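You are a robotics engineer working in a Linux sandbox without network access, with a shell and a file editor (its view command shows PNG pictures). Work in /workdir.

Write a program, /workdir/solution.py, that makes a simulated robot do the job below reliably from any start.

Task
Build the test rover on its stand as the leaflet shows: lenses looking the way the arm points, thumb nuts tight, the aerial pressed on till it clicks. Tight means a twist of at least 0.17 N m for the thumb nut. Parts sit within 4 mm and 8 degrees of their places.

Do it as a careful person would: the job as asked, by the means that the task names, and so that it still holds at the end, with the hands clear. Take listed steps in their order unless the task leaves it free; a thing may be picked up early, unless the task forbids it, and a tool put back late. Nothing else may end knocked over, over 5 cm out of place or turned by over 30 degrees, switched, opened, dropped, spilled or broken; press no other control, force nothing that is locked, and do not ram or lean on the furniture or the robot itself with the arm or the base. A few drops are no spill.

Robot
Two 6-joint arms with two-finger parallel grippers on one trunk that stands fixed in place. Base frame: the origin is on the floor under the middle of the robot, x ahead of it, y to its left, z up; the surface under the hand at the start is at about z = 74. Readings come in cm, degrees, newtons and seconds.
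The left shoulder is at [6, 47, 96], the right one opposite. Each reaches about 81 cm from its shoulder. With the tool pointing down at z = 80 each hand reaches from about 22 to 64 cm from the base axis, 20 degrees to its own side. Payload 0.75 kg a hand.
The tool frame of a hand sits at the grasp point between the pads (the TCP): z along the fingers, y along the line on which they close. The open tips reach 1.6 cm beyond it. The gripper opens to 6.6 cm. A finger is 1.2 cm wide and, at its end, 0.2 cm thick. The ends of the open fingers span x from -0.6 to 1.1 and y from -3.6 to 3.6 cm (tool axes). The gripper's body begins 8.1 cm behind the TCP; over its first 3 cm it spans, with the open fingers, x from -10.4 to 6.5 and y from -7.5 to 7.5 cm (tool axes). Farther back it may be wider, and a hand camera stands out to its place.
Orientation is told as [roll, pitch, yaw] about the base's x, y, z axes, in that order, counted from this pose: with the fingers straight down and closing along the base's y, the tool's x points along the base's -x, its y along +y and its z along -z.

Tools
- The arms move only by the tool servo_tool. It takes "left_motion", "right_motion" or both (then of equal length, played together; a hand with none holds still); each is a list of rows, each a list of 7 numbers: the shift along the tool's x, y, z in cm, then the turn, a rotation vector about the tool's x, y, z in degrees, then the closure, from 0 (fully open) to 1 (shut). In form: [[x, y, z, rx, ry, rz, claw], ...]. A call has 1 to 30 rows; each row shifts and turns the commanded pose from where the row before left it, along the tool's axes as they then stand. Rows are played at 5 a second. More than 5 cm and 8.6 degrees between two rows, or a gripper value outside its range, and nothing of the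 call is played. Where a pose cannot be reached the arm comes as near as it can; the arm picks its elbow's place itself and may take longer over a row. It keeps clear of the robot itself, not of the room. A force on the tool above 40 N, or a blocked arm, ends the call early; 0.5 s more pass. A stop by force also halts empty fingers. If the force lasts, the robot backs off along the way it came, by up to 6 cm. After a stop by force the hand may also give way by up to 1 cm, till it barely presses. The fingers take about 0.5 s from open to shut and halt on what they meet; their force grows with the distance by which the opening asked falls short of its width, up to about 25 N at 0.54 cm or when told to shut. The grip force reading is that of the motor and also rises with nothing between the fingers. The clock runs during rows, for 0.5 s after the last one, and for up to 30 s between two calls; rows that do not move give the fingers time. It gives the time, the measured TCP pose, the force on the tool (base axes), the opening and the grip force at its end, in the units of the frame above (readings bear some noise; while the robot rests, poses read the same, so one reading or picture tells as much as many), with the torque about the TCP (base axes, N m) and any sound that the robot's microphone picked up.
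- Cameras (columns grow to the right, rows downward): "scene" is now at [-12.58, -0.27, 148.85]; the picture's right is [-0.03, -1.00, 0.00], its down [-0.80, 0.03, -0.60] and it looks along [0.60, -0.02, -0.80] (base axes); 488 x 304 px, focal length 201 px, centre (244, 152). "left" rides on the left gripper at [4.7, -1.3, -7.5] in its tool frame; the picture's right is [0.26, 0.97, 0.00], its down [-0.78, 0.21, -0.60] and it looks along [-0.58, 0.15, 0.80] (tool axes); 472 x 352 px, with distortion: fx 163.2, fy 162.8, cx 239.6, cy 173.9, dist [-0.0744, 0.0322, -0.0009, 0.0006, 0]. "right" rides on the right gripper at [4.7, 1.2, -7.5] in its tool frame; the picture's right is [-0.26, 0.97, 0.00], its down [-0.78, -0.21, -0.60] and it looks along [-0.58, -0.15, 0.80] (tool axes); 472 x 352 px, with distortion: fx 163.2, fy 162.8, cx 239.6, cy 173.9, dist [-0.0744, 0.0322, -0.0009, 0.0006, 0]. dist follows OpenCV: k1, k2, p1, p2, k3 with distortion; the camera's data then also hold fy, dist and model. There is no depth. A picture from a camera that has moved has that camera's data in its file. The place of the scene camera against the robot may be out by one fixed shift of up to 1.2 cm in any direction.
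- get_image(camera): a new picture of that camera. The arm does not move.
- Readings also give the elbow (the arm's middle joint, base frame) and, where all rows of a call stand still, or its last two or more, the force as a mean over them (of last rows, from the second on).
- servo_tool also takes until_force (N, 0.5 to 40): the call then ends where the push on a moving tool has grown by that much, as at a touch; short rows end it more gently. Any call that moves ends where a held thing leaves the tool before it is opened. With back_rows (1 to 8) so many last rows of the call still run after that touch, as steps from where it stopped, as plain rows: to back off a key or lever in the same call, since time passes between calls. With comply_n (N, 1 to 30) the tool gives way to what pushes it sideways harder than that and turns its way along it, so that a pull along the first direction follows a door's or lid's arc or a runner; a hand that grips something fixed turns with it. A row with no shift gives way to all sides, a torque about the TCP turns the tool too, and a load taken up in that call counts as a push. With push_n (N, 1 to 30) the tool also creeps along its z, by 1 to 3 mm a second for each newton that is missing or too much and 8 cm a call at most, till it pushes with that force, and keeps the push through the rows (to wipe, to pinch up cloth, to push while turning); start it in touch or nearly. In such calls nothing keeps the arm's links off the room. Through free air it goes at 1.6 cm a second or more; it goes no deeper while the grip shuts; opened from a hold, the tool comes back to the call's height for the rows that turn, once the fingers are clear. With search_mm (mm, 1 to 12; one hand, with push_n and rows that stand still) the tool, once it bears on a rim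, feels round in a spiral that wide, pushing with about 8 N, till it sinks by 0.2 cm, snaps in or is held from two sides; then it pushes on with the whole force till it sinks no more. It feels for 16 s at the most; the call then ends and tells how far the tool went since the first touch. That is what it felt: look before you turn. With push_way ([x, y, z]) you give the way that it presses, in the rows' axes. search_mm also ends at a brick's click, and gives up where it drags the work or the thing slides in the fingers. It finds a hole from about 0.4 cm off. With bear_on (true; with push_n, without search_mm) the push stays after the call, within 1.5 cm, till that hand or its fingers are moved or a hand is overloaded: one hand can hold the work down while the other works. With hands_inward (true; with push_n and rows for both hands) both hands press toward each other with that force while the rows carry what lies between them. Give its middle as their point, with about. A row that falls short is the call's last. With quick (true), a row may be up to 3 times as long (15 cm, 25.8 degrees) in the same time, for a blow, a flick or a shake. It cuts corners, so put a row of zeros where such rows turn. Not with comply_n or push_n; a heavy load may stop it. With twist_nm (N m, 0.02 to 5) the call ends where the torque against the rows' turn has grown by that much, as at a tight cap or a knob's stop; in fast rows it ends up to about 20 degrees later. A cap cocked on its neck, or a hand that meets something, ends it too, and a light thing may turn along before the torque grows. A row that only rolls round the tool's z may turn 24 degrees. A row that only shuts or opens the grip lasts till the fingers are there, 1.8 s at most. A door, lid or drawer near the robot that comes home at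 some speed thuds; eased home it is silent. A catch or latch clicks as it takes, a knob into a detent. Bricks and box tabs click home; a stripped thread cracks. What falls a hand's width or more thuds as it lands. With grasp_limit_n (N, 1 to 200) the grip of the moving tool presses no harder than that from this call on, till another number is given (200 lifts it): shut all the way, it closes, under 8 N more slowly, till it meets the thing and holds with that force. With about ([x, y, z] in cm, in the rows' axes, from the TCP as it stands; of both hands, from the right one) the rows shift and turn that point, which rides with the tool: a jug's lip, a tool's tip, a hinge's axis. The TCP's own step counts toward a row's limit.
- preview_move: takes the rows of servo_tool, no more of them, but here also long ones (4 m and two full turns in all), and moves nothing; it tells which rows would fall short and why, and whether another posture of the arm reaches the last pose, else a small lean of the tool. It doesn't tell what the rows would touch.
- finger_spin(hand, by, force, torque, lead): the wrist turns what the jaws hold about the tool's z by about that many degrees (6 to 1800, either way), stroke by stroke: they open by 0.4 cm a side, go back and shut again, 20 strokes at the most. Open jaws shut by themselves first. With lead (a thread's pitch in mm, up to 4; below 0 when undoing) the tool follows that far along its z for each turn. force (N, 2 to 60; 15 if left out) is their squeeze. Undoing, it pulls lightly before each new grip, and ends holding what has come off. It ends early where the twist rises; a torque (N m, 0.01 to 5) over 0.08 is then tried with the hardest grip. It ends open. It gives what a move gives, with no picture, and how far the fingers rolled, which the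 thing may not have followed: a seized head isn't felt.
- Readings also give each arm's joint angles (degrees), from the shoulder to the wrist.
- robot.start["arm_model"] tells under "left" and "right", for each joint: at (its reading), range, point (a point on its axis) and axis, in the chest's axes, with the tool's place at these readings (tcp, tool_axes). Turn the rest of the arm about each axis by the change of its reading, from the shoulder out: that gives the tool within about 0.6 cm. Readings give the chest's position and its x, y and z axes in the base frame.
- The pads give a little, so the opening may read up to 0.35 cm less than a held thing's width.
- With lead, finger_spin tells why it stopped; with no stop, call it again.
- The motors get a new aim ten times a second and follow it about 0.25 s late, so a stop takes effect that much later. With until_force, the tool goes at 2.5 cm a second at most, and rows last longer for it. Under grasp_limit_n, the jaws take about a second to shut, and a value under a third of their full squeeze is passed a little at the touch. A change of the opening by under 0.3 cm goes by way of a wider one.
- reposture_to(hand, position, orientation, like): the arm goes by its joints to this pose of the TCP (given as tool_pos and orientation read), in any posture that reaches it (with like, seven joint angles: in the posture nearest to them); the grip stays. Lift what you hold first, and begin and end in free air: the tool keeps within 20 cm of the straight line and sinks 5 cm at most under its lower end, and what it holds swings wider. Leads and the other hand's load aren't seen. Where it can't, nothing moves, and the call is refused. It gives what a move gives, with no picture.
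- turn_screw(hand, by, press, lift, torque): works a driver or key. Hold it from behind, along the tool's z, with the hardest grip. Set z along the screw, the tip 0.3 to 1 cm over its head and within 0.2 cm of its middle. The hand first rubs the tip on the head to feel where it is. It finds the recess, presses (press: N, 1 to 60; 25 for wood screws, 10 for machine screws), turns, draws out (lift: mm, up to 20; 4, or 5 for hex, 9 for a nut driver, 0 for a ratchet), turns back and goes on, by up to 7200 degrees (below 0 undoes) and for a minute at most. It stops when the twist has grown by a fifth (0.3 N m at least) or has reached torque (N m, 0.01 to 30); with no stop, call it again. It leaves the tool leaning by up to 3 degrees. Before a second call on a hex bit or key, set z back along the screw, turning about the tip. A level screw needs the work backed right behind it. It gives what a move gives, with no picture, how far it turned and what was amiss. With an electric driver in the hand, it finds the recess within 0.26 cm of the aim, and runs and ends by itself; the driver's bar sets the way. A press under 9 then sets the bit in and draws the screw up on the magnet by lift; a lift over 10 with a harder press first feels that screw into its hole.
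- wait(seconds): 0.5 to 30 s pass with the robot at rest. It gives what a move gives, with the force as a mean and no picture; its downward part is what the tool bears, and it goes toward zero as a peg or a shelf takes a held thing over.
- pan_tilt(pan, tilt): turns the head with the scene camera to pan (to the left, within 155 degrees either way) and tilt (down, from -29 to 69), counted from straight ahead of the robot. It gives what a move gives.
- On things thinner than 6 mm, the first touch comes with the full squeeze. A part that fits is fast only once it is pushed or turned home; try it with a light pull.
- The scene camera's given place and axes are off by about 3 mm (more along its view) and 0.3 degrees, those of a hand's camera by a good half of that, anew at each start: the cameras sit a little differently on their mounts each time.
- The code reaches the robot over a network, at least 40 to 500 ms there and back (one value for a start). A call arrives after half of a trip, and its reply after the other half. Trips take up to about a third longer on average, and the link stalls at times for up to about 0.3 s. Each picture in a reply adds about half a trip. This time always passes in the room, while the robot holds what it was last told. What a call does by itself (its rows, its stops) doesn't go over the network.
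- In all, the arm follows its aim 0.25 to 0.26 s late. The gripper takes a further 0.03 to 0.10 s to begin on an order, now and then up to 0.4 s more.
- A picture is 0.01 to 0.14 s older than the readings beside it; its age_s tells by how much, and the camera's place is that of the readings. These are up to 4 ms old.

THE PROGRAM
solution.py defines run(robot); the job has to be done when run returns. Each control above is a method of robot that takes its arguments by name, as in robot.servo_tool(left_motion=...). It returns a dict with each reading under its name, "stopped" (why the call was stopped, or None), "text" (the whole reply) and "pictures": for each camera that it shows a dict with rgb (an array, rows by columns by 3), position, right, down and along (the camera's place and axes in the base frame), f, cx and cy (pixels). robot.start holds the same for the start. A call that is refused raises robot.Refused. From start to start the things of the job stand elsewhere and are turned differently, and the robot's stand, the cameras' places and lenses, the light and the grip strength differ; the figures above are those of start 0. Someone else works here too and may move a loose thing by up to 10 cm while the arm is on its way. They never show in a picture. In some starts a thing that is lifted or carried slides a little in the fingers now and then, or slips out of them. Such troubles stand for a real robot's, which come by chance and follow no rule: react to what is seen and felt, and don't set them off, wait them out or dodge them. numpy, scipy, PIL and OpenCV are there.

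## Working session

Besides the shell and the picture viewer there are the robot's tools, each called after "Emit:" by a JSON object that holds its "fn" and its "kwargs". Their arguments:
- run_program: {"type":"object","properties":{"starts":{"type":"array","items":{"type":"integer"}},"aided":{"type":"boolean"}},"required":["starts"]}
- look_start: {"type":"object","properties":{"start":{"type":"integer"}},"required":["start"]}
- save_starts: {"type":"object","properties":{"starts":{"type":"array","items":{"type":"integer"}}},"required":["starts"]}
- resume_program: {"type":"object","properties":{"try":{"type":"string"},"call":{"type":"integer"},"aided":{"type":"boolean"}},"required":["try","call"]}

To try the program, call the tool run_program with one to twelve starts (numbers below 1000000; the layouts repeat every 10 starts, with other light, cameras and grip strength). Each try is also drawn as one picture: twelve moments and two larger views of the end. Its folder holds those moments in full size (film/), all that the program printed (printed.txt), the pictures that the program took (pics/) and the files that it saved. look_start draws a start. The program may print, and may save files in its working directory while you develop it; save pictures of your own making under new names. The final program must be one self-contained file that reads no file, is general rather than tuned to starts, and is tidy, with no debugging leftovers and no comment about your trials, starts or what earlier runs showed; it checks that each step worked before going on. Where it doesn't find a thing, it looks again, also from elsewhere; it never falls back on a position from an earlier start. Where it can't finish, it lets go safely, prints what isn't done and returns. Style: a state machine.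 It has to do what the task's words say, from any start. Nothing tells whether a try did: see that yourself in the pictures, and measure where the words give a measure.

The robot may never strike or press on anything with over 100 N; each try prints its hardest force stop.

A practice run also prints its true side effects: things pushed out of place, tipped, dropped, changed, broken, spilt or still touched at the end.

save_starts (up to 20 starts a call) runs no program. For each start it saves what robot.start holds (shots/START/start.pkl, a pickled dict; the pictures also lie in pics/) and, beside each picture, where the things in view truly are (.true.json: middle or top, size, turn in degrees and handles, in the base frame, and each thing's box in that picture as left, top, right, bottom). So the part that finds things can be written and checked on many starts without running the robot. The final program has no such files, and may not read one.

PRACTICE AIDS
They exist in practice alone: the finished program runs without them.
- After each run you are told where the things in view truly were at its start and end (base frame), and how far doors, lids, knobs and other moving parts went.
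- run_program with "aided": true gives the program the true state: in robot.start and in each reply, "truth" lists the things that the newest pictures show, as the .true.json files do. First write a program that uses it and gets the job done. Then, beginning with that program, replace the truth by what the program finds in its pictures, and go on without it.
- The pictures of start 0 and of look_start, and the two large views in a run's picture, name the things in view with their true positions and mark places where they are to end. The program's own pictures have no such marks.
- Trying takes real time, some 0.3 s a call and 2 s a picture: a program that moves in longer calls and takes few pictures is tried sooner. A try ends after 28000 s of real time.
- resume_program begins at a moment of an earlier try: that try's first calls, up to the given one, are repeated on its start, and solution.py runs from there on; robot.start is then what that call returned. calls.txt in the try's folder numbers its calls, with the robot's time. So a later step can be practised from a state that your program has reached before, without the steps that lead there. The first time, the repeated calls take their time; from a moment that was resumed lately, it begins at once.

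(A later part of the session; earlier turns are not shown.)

```bash
cd /workdir; cat src/78_scout.py src/75_move.py
```

```text
class Scout:
    """Looks for parts with the hands' cameras, and adds them to the world."""

    BY_SIZE = CHASSIS, DECK, WING, LEG, BATTERY, COMPUTER, CORER, DISH, MAST, WHIP, HEAD, NUT
    # Places on the bench to look at, and from how far.
    ROUND = ((-21, 16, 31), (-21, 40, 31), (-8, 45, 31), (7.5, 39, 26), (7.5, 27, 26), (-8, 22, 31), (8, 8, 28),
             (-10, 2, 31), (-21, -10, 31), (-8, -22, 31), (8, -10, 28), (6, -38, 31), (-8, -45, 31), (-21, -38, 31))

    def __init__(self, mover):
        self.mover, self.world, self.hints = mover, mover.world, []

    def face(self, point, distance, before, arms):
        """Turns a hand's camera on a point, away from the places before. Gives the arm, or None."""
        def effort(arm):
            return norm(arm.root[:3, 3] - point) + 0.3 * norm(arm.tool[:3, 3] - point)

        for arm in sorted(arms, key=effort):
            goal = vantage(self.world, arm, point, distance, before)
            if goal is not None:
                if not self.world.other(arm).part:
                    self.mover.park(self.world.other(arm))
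                self.mover.travel(arm, goal)
                if not arm.part:
                    self.mover.open(arm, WIDE_OPEN)
                return arm
        return None

    def view(self, point, distance, before=()):
        """A list with the contour of one new view of a point, or an empty one."""
        for farther in (0, 4, 9):
            arm = self.face(point, distance + farther, [contour.view.centre for contour in before], self.world.arms)
            if arm:
                return list(filter(None, [self.mover.look(arm)]))
        return []

    def admit(self, part, sighting):
        part.pose, part.misses, part.proven = sighting.pose, 0, False
        self.world.add(part, 4 * sighting.doubt + spread(0.5, 0.05))

    def search(self):
        if self.world.missing:
            self.sweep()
            self.follow_up()

    def sweep(self):
        """Looks over the whole bench for all that is missing."""
        views = [view for x, y, distance in self.ROUND for view in self.view(RANDOM.normal((x, y, 1), (0.2, 1.5, 0)), distance)]
        evidence = [Evidence(seen.view, self.world.obstacles()) for seen in views]
        for kind in self.BY_SIZE if views else ():
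            while self.world.lacks(kind):
                sighting = sight(kind, evidence)
                part = sighting and Part(kind, sighting.pose)
                if part and not (sighting.sure and sighting.backing > (0.9 if kind is NUT else 0.7)):
                    self.hints.append(part)
                if not (part and sighting.sure):
                    break
                self.admit(part, sighting)
                for each in evidence:
                    each.cover(part)

    def follow_up(self):
        """Looks closely where a part was half seen, and where one that was known is no longer seen."""
        self.hints += [part for part in self.world.parts if part.misses > 1 and not part.job]
        while self.hints:
            hint = self.hints.pop()
            if hint in self.world.parts or self.world.lacks(hint.kind):
                self.inspect(hint)

    def inspect(self, part):
        """Looks afresh, from several sides, for a part near the place that it had. Tells whether it is found."""
        if part in self.world.parts:
            self.world.remove(part)
        views, evidence, sighting = [], [], None
        for distance in (18, 16, 17, 30) if part.kind is NUT else (24, 25, 27, 33):
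            near = sighting and sighting.sure
            views += self.view(carry(sighting.pose if near else part.pose, part.shape.middle), distance, views)
            evidence += [Evidence(seen.view, self.world.obstacles()) for seen in views[len(evidence):]]
            if len(views) > 1:
                sighting = sight(part.kind, evidence, [part.pose, sighting.pose] if near else [part.pose])
                if sighting and sighting.sure and sighting.backing > (0.73 if near else 0.8 + (sighting.pose[2, 2] < 0.9)):
                    break
        if sighting and sighting.sure:
            self.admit(part, sighting)
        return part in self.world.parts

    def find_in_hand(self, arm, views):
        """Tries other ways in which the part may lie between the fingers. Tells whether one fits better."""
        part, evidence = arm.part, [Evidence(seen.view, self.world.obstacles(arm.part)) for seen in views]
        pads = arm.tool @ inverse(PAD) @ shift(z=0.6)
        slips = RANDOM.normal(0, (0.03, 0.5, 0.06, 0.4, 0.02, 0.5), (3000, 6)) * RANDOM.uniform(0.2, 1.5, (3000, 1))
        poses = pads @ screw(slips) @ inverse(pads) @ part.pose
        poses = distinct(part.kind, poses[np.argsort(-evidence[0].quick_scores(part.shape, poses))], 4, 8)
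        poses = poses if part.proven else [*poses, *flipped(part.shape, part.pose)]
        kept, *others = (examine(part.kind, pose, spread(3, 0.15), evidence) for pose in (part.pose, *poses))
        best = max(others, key=lambda sighting: sighting.score)
        if best.backing < max(kept.backing + 0.1, 0.6) or best.score < kept.score:
            return False
        part.pose, arm.grip = best.pose, inverse(best.pose) @ arm.tool
        return True


# ---------------------------------------------------------------- moving


class Stopped(Trouble):
    """The robot has ended a motion early."""


def claw_for(width):
    return float(np.clip(0.988 - width / 6.76, 0, 1))


def straight(arm, start, end):
    """Joint angles along the straight way between two poses of the tool."""
    twists = np.outer(np.linspace(0, 1, 10), twist_between(start, end, start[:3, 3]))
    path = arm.solve(screw(twists, start[:3, 3]) @ start)
    if abs(np.diff(path, axis=0)).max() > 25:
        raise Trouble("out of reach")
    return path


class Mover:
    """The robot's controls, in terms of true poses on the bench."""

    def __init__(self, robot, world):
        self.robot, self.world, self.reply, self.clicked = robot, world, None, False

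    def call(self, arm, control, **arguments):
        self.reply = getattr(self.robot, control)(**arguments)
        text = self.reply["text"]
        for sound in re.findall("snap|click|pop", " ".join(re.findall("heard:.*", text))):
            self.clicked = sound != "pop"
        for each in self.world.arms:
            each.read(self.reply)
        self.world.follow_hands()
        if self.reply["stopped"] or "stopped in row" in text or "out of reach" in text:
            arm.aim, arm.strays = arm.joints, np.inf
            if arm.part and "left the tool" in text:
                arm.part.misses, arm.part = 2, None
            raise Stopped(self.reply["stopped"] or "the arm fell short")

    def aim_at(self, arm, aim):
        """Gives the joints this very aim. Rows are relative, and let it stray a little with each call."""
        aim = np.clip(aim, *JOINT_ENDS)
        tool = arm.shoulder @ links(aim)[2]
        angles = Rotation.from_matrix(tool[:3, :3] * (-1, 1, -1)).as_euler("xyz", degrees=True)
        try:
            self.call(arm, "reposture_to", hand=arm.side, position=tool[:3, 3].tolist(), orientation=angles.tolist(),
                      like=np.insert(aim * arm.mirror, 2, 0).tolist())
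            arm.aim, arm.strays = aim, 0
        except self.robot.Refused:
            DEV_SAY("REFUSED", aim, __import__("sys").exc_info()[1])  # DEV
            self.send(arm, [aim])

    def step(self, arm, tool):
        """A short and exact motion. A joint that goes on the same way keeps the lag that friction has given it."""
        change = arm.solve(tool) - arm.joints
        if abs(change).max() > 35 or abs(np.clip(change, *JOINT_ENDS - arm.joints) - change).max() > 1:
            raise Trouble("out of reach")
        before = np.zeros(6) if arm.strays else arm.heading
        arm.heading = np.where(abs(change) > 0.04, np.sign(change), before)
        onward = (arm.heading == before) & (before != 0)
        self.aim_at(arm, np.where(onward, arm.aim + change, arm.aim_for(arm.joints + change, arm.heading)))

    def approach(self, arm, tools):
        """Steps through poses, each step making up for the error of the one before."""
        for tool in tools[:-1]:
            self.step(arm, tool)
        for allowed in (0.45, 0.55, 0.7):
            self.step(arm, tools[-1])
            if norm((arm.tool - tools[-1])[:3, 3]) < allowed:
                return
        raise Trouble("something is in the way")

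    def draw(self, arm, height):
        """Pulls a held part straight up out of its hole, shaking it where it binds."""
        start, lag = arm.tool, 0
        self.relax(arm)
        for _ in range(16):
            before = (arm.tool - start)[2, 3]
            if before > height:
                return
            self.step(arm, shift(z=before + 0.7) @ start)
            lag = max(lag + before + 0.55 - (arm.tool - start)[2, 3], 0)
            if lag > 0.6:
                self.wiggle(arm)
                self.relax(arm)
                lag = 0
        raise Trouble("it is stuck")

    def send(self, arm, aims, claws=None, **options):
        """Takes the arm's aim through these joint angles, a row for each."""
        aims, rows = np.vstack([arm.aim, np.clip(aims, *JOINT_ENDS)]), []
        claws = np.broadcast_to(arm.claw if claws is None else claws, len(aims) - 1)
        poses, longest = links(aims)[2], 2.95 if options.get("quick") else 0.98
        for step, claw in zip(inverse(poses[:-1]) @ poses[1:], claws):
            twist = twist_between(np.eye(4), step, np.zeros(3))
            count = 1 + int(max(norm(twist[3:]) / 5, np.degrees(norm(twist[:3])) / 8.6) / longest)
            rows += [np.r_[twist[3:] @ rotation_by(twist[:3] * n / count) / count, np.degrees(twist[:3]) / count,
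                           claw].tolist() for n in range(count)]
        arm.aim, arm.claw, arm.strays = aims[-1], claws[-1], arm.strays + 1
        for first in range(0, len(rows), 30):
            self.call(arm, "servo_tool", **{arm.side + "_motion": rows[first:first + 30]}, **options)

    def trace(self, arm, paths, pace=1.0, **options):
        """Follows paths of joint angles one after the other, easing into and out of each."""
        joints = [arm.joints[None]]
        for path, pace in zip(paths, np.broadcast_to(pace, len(paths))):
            poses = links(path)[2]
            lengths = np.r_[0, np.maximum(norm(np.diff(poses[:, :3, 3], axis=0), axis=1) / 4,
                                          angle_between(poses[1:], poses[:-1]) / 8).cumsum()] / pace
            speeds = np.ones(int(lengths[-1]) + 2)
            speeds[[0, -1]] = 0.4
            marks = speeds.cumsum() * lengths[-1] / speeds.sum()
            joints.append(np.transpose([np.interp(marks, lengths, column) for column in path.T]))
        joints = np.vstack(joints)
        changes = joints[1:] - joints[np.maximum(np.arange(len(joints) - 1) - 1, 0)]
        changes[-1] = joints[-1] - paths[-1][len(paths[-1]) // 2]
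        self.send(arm, arm.aim_for(joints[1:], changes), **options)

    def travel(self, arm, joints):
        if arm.strays > 12:
            self.relax(arm)
        stops = [arm.joints] + free_path(self.world, arm, np.clip(joints, *JOINT_ENDS))
        self.trace(arm, [np.linspace(a, b, 20) for a, b in zip(stops, stops[1:])])

    def slide(self, arm, tool, pace=0.3):
        """Moves the tool along a straight line."""
        self.trace(arm, [straight(arm, arm.tool, tool)], pace)

    def relax(self, arm):
        """Aims at where the arm is, so that it pushes on nothing."""
        arm.heading = np.zeros(6)
        self.aim_at(arm, arm.aim_for(arm.joints, 0))

    def press(self, arm, point, newtons):
        """Leans straight down on a point with this much more force."""
        torques = -newtons / 100 * np.degrees(arm.sway(1, point)[5, :6])
        self.aim_at(arm, arm.aim + torques / STIFFNESS)

    def wiggle(self, arm, radius=0.7, turns=3):
        """Lets the wrist lead the tool round in a spiral, out and back in."""
        angles = np.arange(1, 6 * turns + 1) * np.pi / 3
        sizes = np.degrees(radius / HAND) * np.sin(angles / turns / 2) ** 2
        swing = np.zeros((len(angles), 6))
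        swing[:, 3] = sizes * np.cos(angles) / max(np.sin(np.radians(arm.joints[4])), 0.4)
        swing[:, 4] = sizes * np.sin(angles)
        swing[:, 5] = 2 * sizes * np.sin(1.5 * angles)
        self.send(arm, arm.aim + swing)

    def open(self, arm, width):
        if abs(claw_for(width) - arm.claw) > 0.05:
            self.send(arm, [arm.aim], claw_for(width))

    def park(self, arm):
        if not arm.parked:
            self.travel(arm, np.r_[PARKED[:5], arm.joints[5]])

    def withdraw(self, arm):
        """Takes a hand that is among things the way that clears them best."""
        if not arm.part and arm.claw == 1:
            self.open(arm, arm.width + PLAY)
        if self.world.room(arm, arm.joints[None], 3)[0] < 1.5:
            back = -arm.tool[:3, 2]
            ways = unit([EZ, back, EZ + back] if arm.part else [back, EZ + back, EZ])
            paths = np.clip(arm.solve(frame(position=ways[:, None] * np.c_[:6]) @ arm.tool), *JOINT_ENDS)
            gaps = np.array([self.world.room(arm, path[1:], 3) for path in paths])
            merits = gaps.mean(1) + 4 * np.minimum(gaps.min(1), 0.2) - abs(paths - arm.joints).max((1, 2)) / 100
            self.trace(arm, [paths[np.argmax(merits - (0, 0.2, 0.4))]], 0.3)

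    def look(self, arm):
        picture = self.robot.get_image(camera=arm.side)["pictures"][arm.side]
        return self.world.observe(arm, self.world.view_from(arm, picture))


class Descent:
    """The way of a held part down into a place. A seat on the rover may move with each picture.

    It keeps the odds of where the hole truly is, which fall wherever the part has met the rim.
    """

    OFFSETS = np.mgrid[-12:13, -12:13].reshape(2, -1).T / 20
    CATCHES = np.exp(-(cdist(OFFSETS, OFFSETS) / 0.13) ** 4)

    def __init__(self, mover, arm, pose):
        self.mover, self.world, self.arm, self.part, self.pose = mover, mover.world, arm, arm.part, pose
        kind = self.part.kind
        self.job = next((job for job in self.world.open_jobs(kind) if self.world.sits(Part(kind, pose), job)), None)
        self.depth = kind.depth if self.job or kind.at_home(pose) else 0
        self.odds = np.exp(-(norm(self.OFFSETS, axis=1) / 0.2) ** 1.5)
        self.likeliest, self.touches = self.odds.argmax(), []
        self.lag, self.under_way = 0, False

    @property
    def target(self):
        return shift(z=self.part.kind.proud) @ self.world.nearest_seat(self.job, self.pose) if self.job else self.pose

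    @property
    def height(self):
        return (self.part.pose - self.target)[2, 3]

    @property
    def give(self):
        """How far the aim may run on past a touch, before the push would turn the part in the fingers."""
        tool = self.arm.tool
        lever = abs(np.cross((self.part.pose - tool)[:3, 3], EZ) @ tool[:3, 1])
        return np.clip(1.2 / (lever + 0.1), 0.3, 0.9)

    def tool_at(self, height):
        return shift(*self.OFFSETS[self.likeliest], height) @ self.target @ self.arm.grip

    def sink(self, floor, give):
        """Steps down to a height, or till something holds the part back by `give`.

        The soft arm slips sideways where it is held back, so the next step leans against that.
        """
        gearing, held_back = self.arm.sway(1, self.part.pose[:3, 3])[3:, :6], 0
        slip = gearing / STIFFNESS @ gearing[2]
        for _ in range(70):
            before = self.height
            if before < floor or self.lag > give:
                break
            stride = 0.28 if -0.6 < before - self.depth < 0.5 else 0.42
            free = self.lag < 0.15 and before > self.depth - 0.05
            self.mover.step(self.arm, self.tool_at(before - stride) if free
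                            else shift(*-held_back * slip[:2] / slip[2], -stride) @ self.arm.tool)
            held_back = max(stride - (before - self.height), -self.lag) * self.under_way
            self.lag, self.under_way = self.lag + held_back, True
            if self.lag > 0.15:
                self.touches.append((self.part.pose - self.target)[:2, 3])
            elif free:
                self.lag /= 2

    def ease(self, tool):
        """Takes the push off by going to this pose."""
        self.mover.relax(self.arm)
        self.mover.step(self.arm, tool)
        self.lag, self.under_way = 0, False

    def missed(self):
        now = (self.part.pose - self.target)[:2, 3]
        spots = [now + touch - self.touches[-1] for touch in self.touches] + [now]
        self.odds *= 1 - 0.8 * self.CATCHES[cdist(spots, self.OFFSETS).argmin(1)].max(0)
        self.odds *= 1 - 0.3 * self.CATCHES[self.likeliest]
        self.likeliest, self.touches = (self.odds @ self.CATCHES).argmax(), []
        self.ease(shift(z=max(self.depth - self.height, 0) + 1.2) @ self.arm.tool)
```

```bash
cd /workdir; cat src/65_find.py
```

```text
# ---------------------------------------------------------------- finding things

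# For each paint, as logarithms against the mat: brightness, red less green, yellow less blue;
# then the scatter of the brightness, and that of the colour along and across its own hue.
TINTS = np.array([
    (0, 0.1, 0.2, 1.5, 1, 1), (-0.05, 0, 0, 0.3, 0.025, 0.02), (0.42, 0.05, 0.11, 0.2, 0.025, 0.025),
    (0.4, 0.07, 0.13, 0.4, 0.04, 0.025), (0.4, 0.06, 0.09, 0.45, 0.035, 0.025), (-1, 0.06, 0.09, 0.6, 0.045, 0.03),
    (0.15, 0.25, 1.1, 0.5, 0.5, 0.06), (0.2, 0.21, 1.1, 0.5, 0.35, 0.06), (0, 0.58, 1, 0.6, 0.45, 0.12),
    (-0.5, 1.15, 0.7, 0.45, 0.35, 0.1), (-0.35, -0.7, 0.28, 0.45, 0.32, 0.07), (-0.1, -0.3, -0.6, 0.4, 0.3, 0.06),
    (-0.25, -0.1, -0.5, 0.5, 0.38, 0.05), (-0.1, 0.11, 0.21, 0.4, 0.15, 0.04), (-0.35, 0.065, 0.1, 0.2, 0.03, 0.025)])
GREY = np.array([0.055, 0.1])
LOOSE, VIEWED = spread(5, 0.35), spread(0.2, 0.15)
Sighting = namedtuple("Sighting", "score sure backing pose doubt evidence")


def find_bench(picture, bodies):
    """The pose of the robot's base on the bench, from the yellow stand in the scene camera's picture."""
    camera = camera_pose(picture)
    view, found = View(picture, camera), []
    _, red, yellow = np.moveaxis(view.tones, -1, 0)
    _, _, stats, middles = cv2.connectedComponentsWithStats(np.uint8((yellow > 0.2) & (abs(red) < 0.4 * yellow)))
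    for ray in view.rays(middles[1 + np.argsort(-stats[1:, 4])[:4]]):
        stand = camera[:3, 3] + ray * (MAT_HEIGHT + 4 - camera[2, 3]) / ray[2]
        for _ in range(3):
            view.pose = shift(*STAND_AT, 4) @ shift(*-stand) @ camera
            Fit([view], spread((0.3, 0.3, 2), (2, 3, 1))).run(Contour(view, bodies, (), 1, 6))
            contour = Fit([view], spread((0.1, 0.1, 1), 1)).run(Contour(view, bodies, (), 1, 6))
            found.append((contour.backing()[0] + contour.backing(bodies[1])[0], camera @ inverse(view.pose)))
        backing, bench = max(found, key=lambda pair: pair[0])
        if backing > 1.1:
            return inverse(frame((upright(bench[:3, 2]) @ bench)[:3, :3], bench[:3, 3]))
    return None


class Evidence:
    """The odds of each paint at every other pixel of a view, and what known bodies put there."""

    def __init__(self, view, bodies):
        self.view, self.bodies = view, []
        self.rays = view.rays(np.moveaxis(np.mgrid[:view.size[1]:2, :view.size[0]:2][::-1], 0, -1) + 0.5)
        self.depth = np.where(view.open[::2, ::2], np.inf, 0)
        self.paint = np.full(self.depth.shape, UNKNOWN)
        for body in bodies:
            self.cover(body)
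        light = np.log(cv2.resize(np.float32(view.rgb), self.depth.shape[::-1], interpolation=cv2.INTER_AREA) + 10)
        tint, plain = light @ MIX.T, np.isin(self.paint, (MAT, TABLE, WHITE))
        tint -= np.median(np.vstack([tint[0, :1], tint[plain] - TINTS[self.paint[plain], :3]]), axis=0)
        odds = []
        for mean, scatter in TINTS.reshape(-1, 2, 3):
            a, b = unit(mean[1:] - GREY)
            off = (tint - np.float32(mean)) @ np.float32(np.array([EX, (0, a, -b), (0, b, a)]) / scatter)
            odds.append((1 + (off * off).sum(-1) / 7) ** -5 / np.float32(scatter.prod()))
        self.odds = np.log(odds / np.max(odds, axis=0) + 0.03)
        self.odds[UNKNOWN] = -0.7
        self.odds[WHITE:METAL + 1, light.min(-1) > np.log(250)] = 0
        # Slate is what black looks like where it faces the light.
        self.odds[SLATE] = np.maximum(self.odds[SLATE], self.odds[BLACK] - 0.1)

    def cast(self, body):
        """The pixels at which a body would show, with its depths and paints there."""
        sight = body.centre - self.view.centre
        room = sight @ sight - body.shape.radius ** 2
        rows, columns = np.nonzero((self.rays @ sight > np.sqrt(abs(room))) | (room < 0))
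        scene = Scene([body], self.view.centre)
        depth, met = scene.cast(self.rays[rows, columns])
        front = depth < self.depth[rows, columns]
        return (rows[front], columns[front]), depth[front], scene.paint[met[front]]

    def cover(self, body):
        where, depth, paint = self.cast(body)
        self.depth[where], self.paint[where] = depth, paint
        self.bodies.append(body)

    def gains(self, paint, where):
        return self.odds[(paint, *where)] - self.odds[(self.paint[where], *where)]

    def quick_scores(self, shape, poses):
        """How much better each pose of a shape explains the colours, less what spills over its outline."""
        directions, points, paints, areas = shape.sights
        local = np.float32(inverse(self.view.pose) @ poses)
        sight = np.einsum("ni,nij->nj", carry(local, shape.middle), local[:, :3, :3])
        nearest = (sight @ directions.T).argmin(1)
        x, y, z = (local[:, :3, :3] @ points[nearest] + local[:, :3, 3:]).swapaxes(0, 1)
        where = tuple(np.clip((v / np.maximum(z, 0.1) * self.view.focal + middle + 0.5) / 2, 0, size - 1).astype(int)
                      for v, middle, size in zip((y, x), self.view.middle[::-1].tolist(), self.depth.shape))
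        gains = self.gains(paints[nearest], where) * (np.sqrt(x * x + y * y + z * z) < self.depth[where] + 0.3)
        return (gains[:, :60].mean(1) - 0.8 * np.maximum(gains[:, 60:], 0).mean(1)) * areas[nearest]

    def seeds(self, kind, count):
        """Poses in which a part would show its paints at pixels that nothing explains yet."""
        shape, pixels = kind.shape, tuple(np.indices(self.depth.shape))
        points, _, paints = shape.faces
        own, ground = np.unique(paints), self.view.centre[:2] - self.rays[..., :2] * (self.view.centre[2] - 2) / self.rays[..., 2:]
        near = within(TABLE_SPAN, ground) & (self.rays[..., 2] < -0.3)
        odd = np.array([cv2.erode(np.uint8(near & (self.depth > 0) & (self.gains(paint, pixels) > 0.6)), np.ones((2, 2)))
                        for paint in own])
        if not odd.any():
            return np.zeros((0, 4, 4))
        blobs = cv2.connectedComponents(odd.reshape(-1, odd.shape[2]))[1][odd.reshape(-1, odd.shape[2]) > 0]
        paint, rows, columns = np.nonzero(odd)
        weights = np.bincount(blobs)[blobs] ** -0.3 * self.gains(own[paint], (rows, columns)) ** 2
        weights /= np.bincount(paint, weights)[paint]
        chosen = RANDOM.choice(len(blobs), count, p=weights / weights.sum())
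        spots = np.array([RANDOM.choice(points[paints == each], count) for each in own])[paint[chosen], range(count)]
        beds, chances = shape.beds
        lying, manner = beds[RANDOM.choice(len(beds), count, p=chances)], RANDOM.random(count)
        lying[manner < 0.3] = shift(z=-shape.low[2])
        lying[manner > 0.8] = screw(RANDOM.normal((0, 0, 0, 0, 0, 4), (0.5, 0.5, 0, 0, 0, 3), (count, 6))[manner > 0.8]) @ lying[manner > 0.8]
        poses = frame(position=np.outer(RANDOM.random(count) < 0.3, -EZ)) @ turn(EZ, RANDOM.uniform(0, 360, count)) @ lying
        spots, rays = (poses @ np.c_[spots, np.ones(count)][..., None])[:, :3, 0], self.rays[rows[chosen], columns[chosen]]
        return frame(position=self.view.centre - spots + rays * (spots - self.view.centre)[:, 2:] / rays[:, 2:]) @ poses


def within(span, points):
    return ((points[..., :2] > span[0]) & (points[..., :2] < span[1])).all(-1)


def ground_under(points):
    return np.where(within(MAT_SPAN, points), 0, -1)


def distinct(kind, poses, count, degrees=35):
    """The first so many poses that differ from those before them."""
    centres, left, chosen = carry(poses, kind.shape.middle), np.ones(len(poses), bool), []
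    while left.any() and len(chosen) < count:
        chosen.append(left.argmax())
        angles = angle_between((poses[chosen[-1]] @ kind.twins)[:, None], poses).min(0)
        left &= (angles > degrees) | (norm(centres - centres[chosen[-1]], axis=1) > kind.shape.radius / 2)
    return poses[chosen]


def flipped(shape, pose):
    middle = shape.faces[0].mean(0)
    return pose @ shift(*middle) @ turn(np.eye(3), 180) @ shift(*-middle)


def buried(evidence, points, depth):
    """The share of each set of points that lies so deep inside things on the table."""
    return np.mean(clearance(evidence[0].bodies[1:], points[..., None, :], -depth, depth) < 0, -1)


def likely_poses(kind, seeds, evidence):
    """The poses that explain the colours best, from seeds that are improved in rounds."""
    shape = kind.shape

    def scores(poses):
        corners = carry(poses, shape.hull[:25])
        gaps = (corners[..., 2] - ground_under(corners)).min(1)
        total = sum(each.quick_scores(shape, poses) for each in evidence)
        return total - abs(total) * (np.interp(gaps, (-2, -0.3, 0.3, 1.5, 12), (1, 0, 0, 0.1, 0.2))
                                     + np.minimum(6 * buried(evidence, corners, 0.35), 0.8))

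    if not len(seeds):
        return seeds
    poses = seeds[np.argsort(-scores(seeds))[:600]]
    for size, count in ((1, 24), (0.8, 20), (0.6, 16), (0.5, 12), (0.35, 10), (0.25, 8), (0.15, 8)):
        poses = distinct(kind, poses, count)
        twists = size * RANDOM.normal(0, (0.12, 0.12, 0.25, 0.6, 0.6, 0.3), (len(poses), 50, 6))
        twists[:, 0], twists[:, :20, (0, 1, 5)] = 0, 0
        centres = frame(position=carry(poses, shape.middle))[:, None]
        tries = centres @ screw(twists) @ inverse(centres) @ poses[:, None]
        merits = scores(tries.reshape(-1, 4, 4)).reshape(len(poses), -1)
        poses = tries[range(len(poses)), merits.argmax(1)][np.argsort(-merits.max(1))]
    return distinct(kind, poses, 4)


def at_rest(kind, pose):
    """The pose near this one in which the part sits in its holder or lies flat, if there is one."""
    centre = carry(pose, kind.shape.middle)
    for home in kind.homes:
        homes = home @ kind.twins
        if norm(carry(home, kind.shape.middle) - centre) < 1 and angle_between(homes, pose).min() < 47:
            return homes[angle_between(homes, pose).argmin()]
    beds, chances = kind.shape.beds
    ups = beds[:, 2, :3] @ pose[:3, :3].T
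    for up in ups[(chances > 0.02) & (ups[:, 2] > 0.96)]:
        flat = shift(*centre) @ upright(up) @ shift(*-centre) @ pose
        points = carry(flat, kind.shape.edges)
        lowest, levels = points[:, 2].min(), ground_under(points[points[:, 2] < points[:, 2].min() + 0.1])
        if abs(lowest - levels.max()) < 0.7 and np.mean(levels == levels.max()) > 0.5:
            return shift(z=levels.max() - lowest) @ flat
    return None


def bore_seen(view, pose):
    """From -1 to 1, how well a dark spot shows where a nut's bore would. Its outline is much alike from all sides."""
    facing = unit(view.centre - pose[:3, 3]) @ pose[:3, 2]
    ring = np.vstack([np.zeros(3), 0.58 * turn(EZ, range(0, 360, 45))[:, :3, 0]]) + 1.8 * (facing > 0) * EZ
    middle, *tones = cv2.remap(view.tones, np.float32([view.project(carry(pose, ring))[0]]), None, cv2.INTER_LINEAR)[0, :, 0]
    return np.clip((sorted(tones)[2] - middle) / 0.05 - 0.4, -1, 1) * np.interp(abs(facing), (0.35, 0.7), (0, 1))


def examine(kind, pose, doubt, evidence):
    """Fits a part's edges from this pose on, and tells how well the pictures bear it out."""
    part = Part(kind, pose)
    fit = Fit([part] + [each.view for each in evidence], block_diag(doubt, *[VIEWED] * len(evidence)))
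    for reach, shares, finest in ((7, (1, 0.7, 0.5), 1), (4, (2, 1, 0.5), 0.9), (3, (1, 0), 0.8)):
        contours = [Contour(each.view, [part], each.bodies, reach) for each in evidence]
        fit.settle(contours, shares, finest)
    score, tally, pose = 0, np.zeros(5), part.pose
    shown = [inverse(each.view.pose) @ pose for each in evidence]
    fit.undo()
    for each, contour, local in zip(evidence, contours, shown):
        where, _, paint = each.cast(Part(kind, each.view.pose @ local))
        gain, (backing, count) = each.gains(paint, where).sum(), contour.backing()
        score += gain + 8 * (contour.support - 0.4) @ (0.4 + 0.6 * contour.contrast)
        if kind is NUT:
            score += len(paint) * bore_seen(each.view, each.view.pose @ local)
        tally += backing * count, count, each.odds[(paint, *where)].sum(), gain, len(paint)
    backing, (odds, gain) = tally[0] / (tally[1] + 3), tally[2:4] / (tally[4] + 5)
    DEV.append((backing, odds, gain, tally[1]))  # DEV
    points, normals, _ = kind.shape.faces
    inside = max(buried(evidence, carry(pose, points - 0.1 * normals)[::10], 0.01),
                 3 * buried(evidence, carry(pose, kind.shape.hull), 0.5))
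    sure = backing > 0.6 and odds > 0.5 - 3 * backing and gain > max(2.4 - 3 * backing, 0) and inside < 0.2
    return Sighting(score * (1 - inside), sure, backing, pose, fit.doubt[:6, :6], evidence)


def sight(kind, evidence, expected=()):
    """The best sighting of one more part of this kind, or None."""
    found, shape = [], kind.shape

    def clearest(pose):
        merits = [each.quick_scores(shape, pose[None])[0] / norm(each.view.centre - pose[:3, 3]) for each in evidence]
        return [evidence[n] for n in np.argsort(merits)[-3:] if merits[n] > 0]

    def note(sighting, credit):
        credit *= np.interp(sighting.pose[2, 2], (-1, -0.3, 0.9, 1), (0.92, 1, 1, 1.05))
        rests = (within(TABLE_SPAN, carry(sighting.pose, shape.middle))
                 and clearance(evidence[0].bodies, carry(sighting.pose, shape.edges), 0, 2) < 1.2)
        found.append(sighting._replace(score=credit * sighting.backing * sighting.score * rests, sure=sighting.sure and rests))

    def consider(poses, views=None):
        for pose in poses:
            some = views or clearest(pose)
            if some:
                note(examine(kind, pose, LOOSE, some), 0.92)
                rest = at_rest(kind, found[-1].pose)
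                if rest is not None:
                    note(examine(kind, rest, RESTING, some), 1)

    def turn_about(points, rotations):
        """Considers poses that leave one piece of the part where the best sighting has it."""
        pivots, views = frame(position=points)[:, None], best().evidence
        turned = best().pose @ pivots @ frame(rotations.as_matrix()) @ inverse(pivots)
        consider(likely_poses(kind, turned.reshape(-1, 4, 4), views), views)

    def best():
        return max(found, key=lambda sighting: (sighting.sure, sighting.score), default=None)

    for home, some in zip(kind.homes, map(clearest, kind.homes)):
        sighting = some and examine(kind, home, RESTING, some)
        if sighting and sighting.sure:
            note(sighting, 1.05)
            if sighting.backing > 0.75:
                return sighting
    consider(expected)
    if kind.round:
        spots = np.mgrid[tuple(slice(*ends, 0.5) for ends in TABLE_SPAN.T)].reshape(2, -1).T
        poses = frame(position=np.c_[spots, ground_under(spots)])
        consider(distinct(kind, poses[np.argsort(-sum(each.quick_scores(shape, poses) for each in evidence))], 4))
    for again in range(3):
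        seeds = np.concatenate([each.seeds(kind, 6000 // len(evidence)) for each in evidence])
        for sighting in found if again == 2 else ():
            seeds = seeds[norm(carry(seeds, shape.middle) - carry(sighting.pose, shape.middle), axis=1) > 5]
        consider(likely_poses(kind, seeds, evidence))
        if found and best().sure:
            break
    if found and kind is NUT:
        middle = shift(*carry(best().pose, shape.middle))
        consider(distinct(kind, middle @ frame(Rotation.create_group("I").as_matrix()) @ shift(*-shape.middle), 30, 25),
                 best().evidence)
        consider([best().pose])
    elif found:
        views, (points, _, paints) = best().evidence, shape.faces
        turn_about(RANDOM.uniform(shape.low, shape.high, (80, 3)), Rotation.create_group("O")[1:])
        for paint in np.unique(paints):
            if best().backing < 0.8:
                turn_about([points[paints == paint].mean(0)], Rotation.random(1200, RANDOM))
        x, y, _ = carry(best().pose, shape.middle)
        standing = frame(position=RANDOM.normal((x, y, -shape.low[2]), (1, 1, 0), (900, 3))) @ turn(EZ, np.arange(900))
        consider(likely_poses(kind, standing @ shift(*-shape.middle[:2]), views)[:2], views)
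        consider(flipped(shape, best().pose), views)
    return best()
DEV = []  # DEV
```

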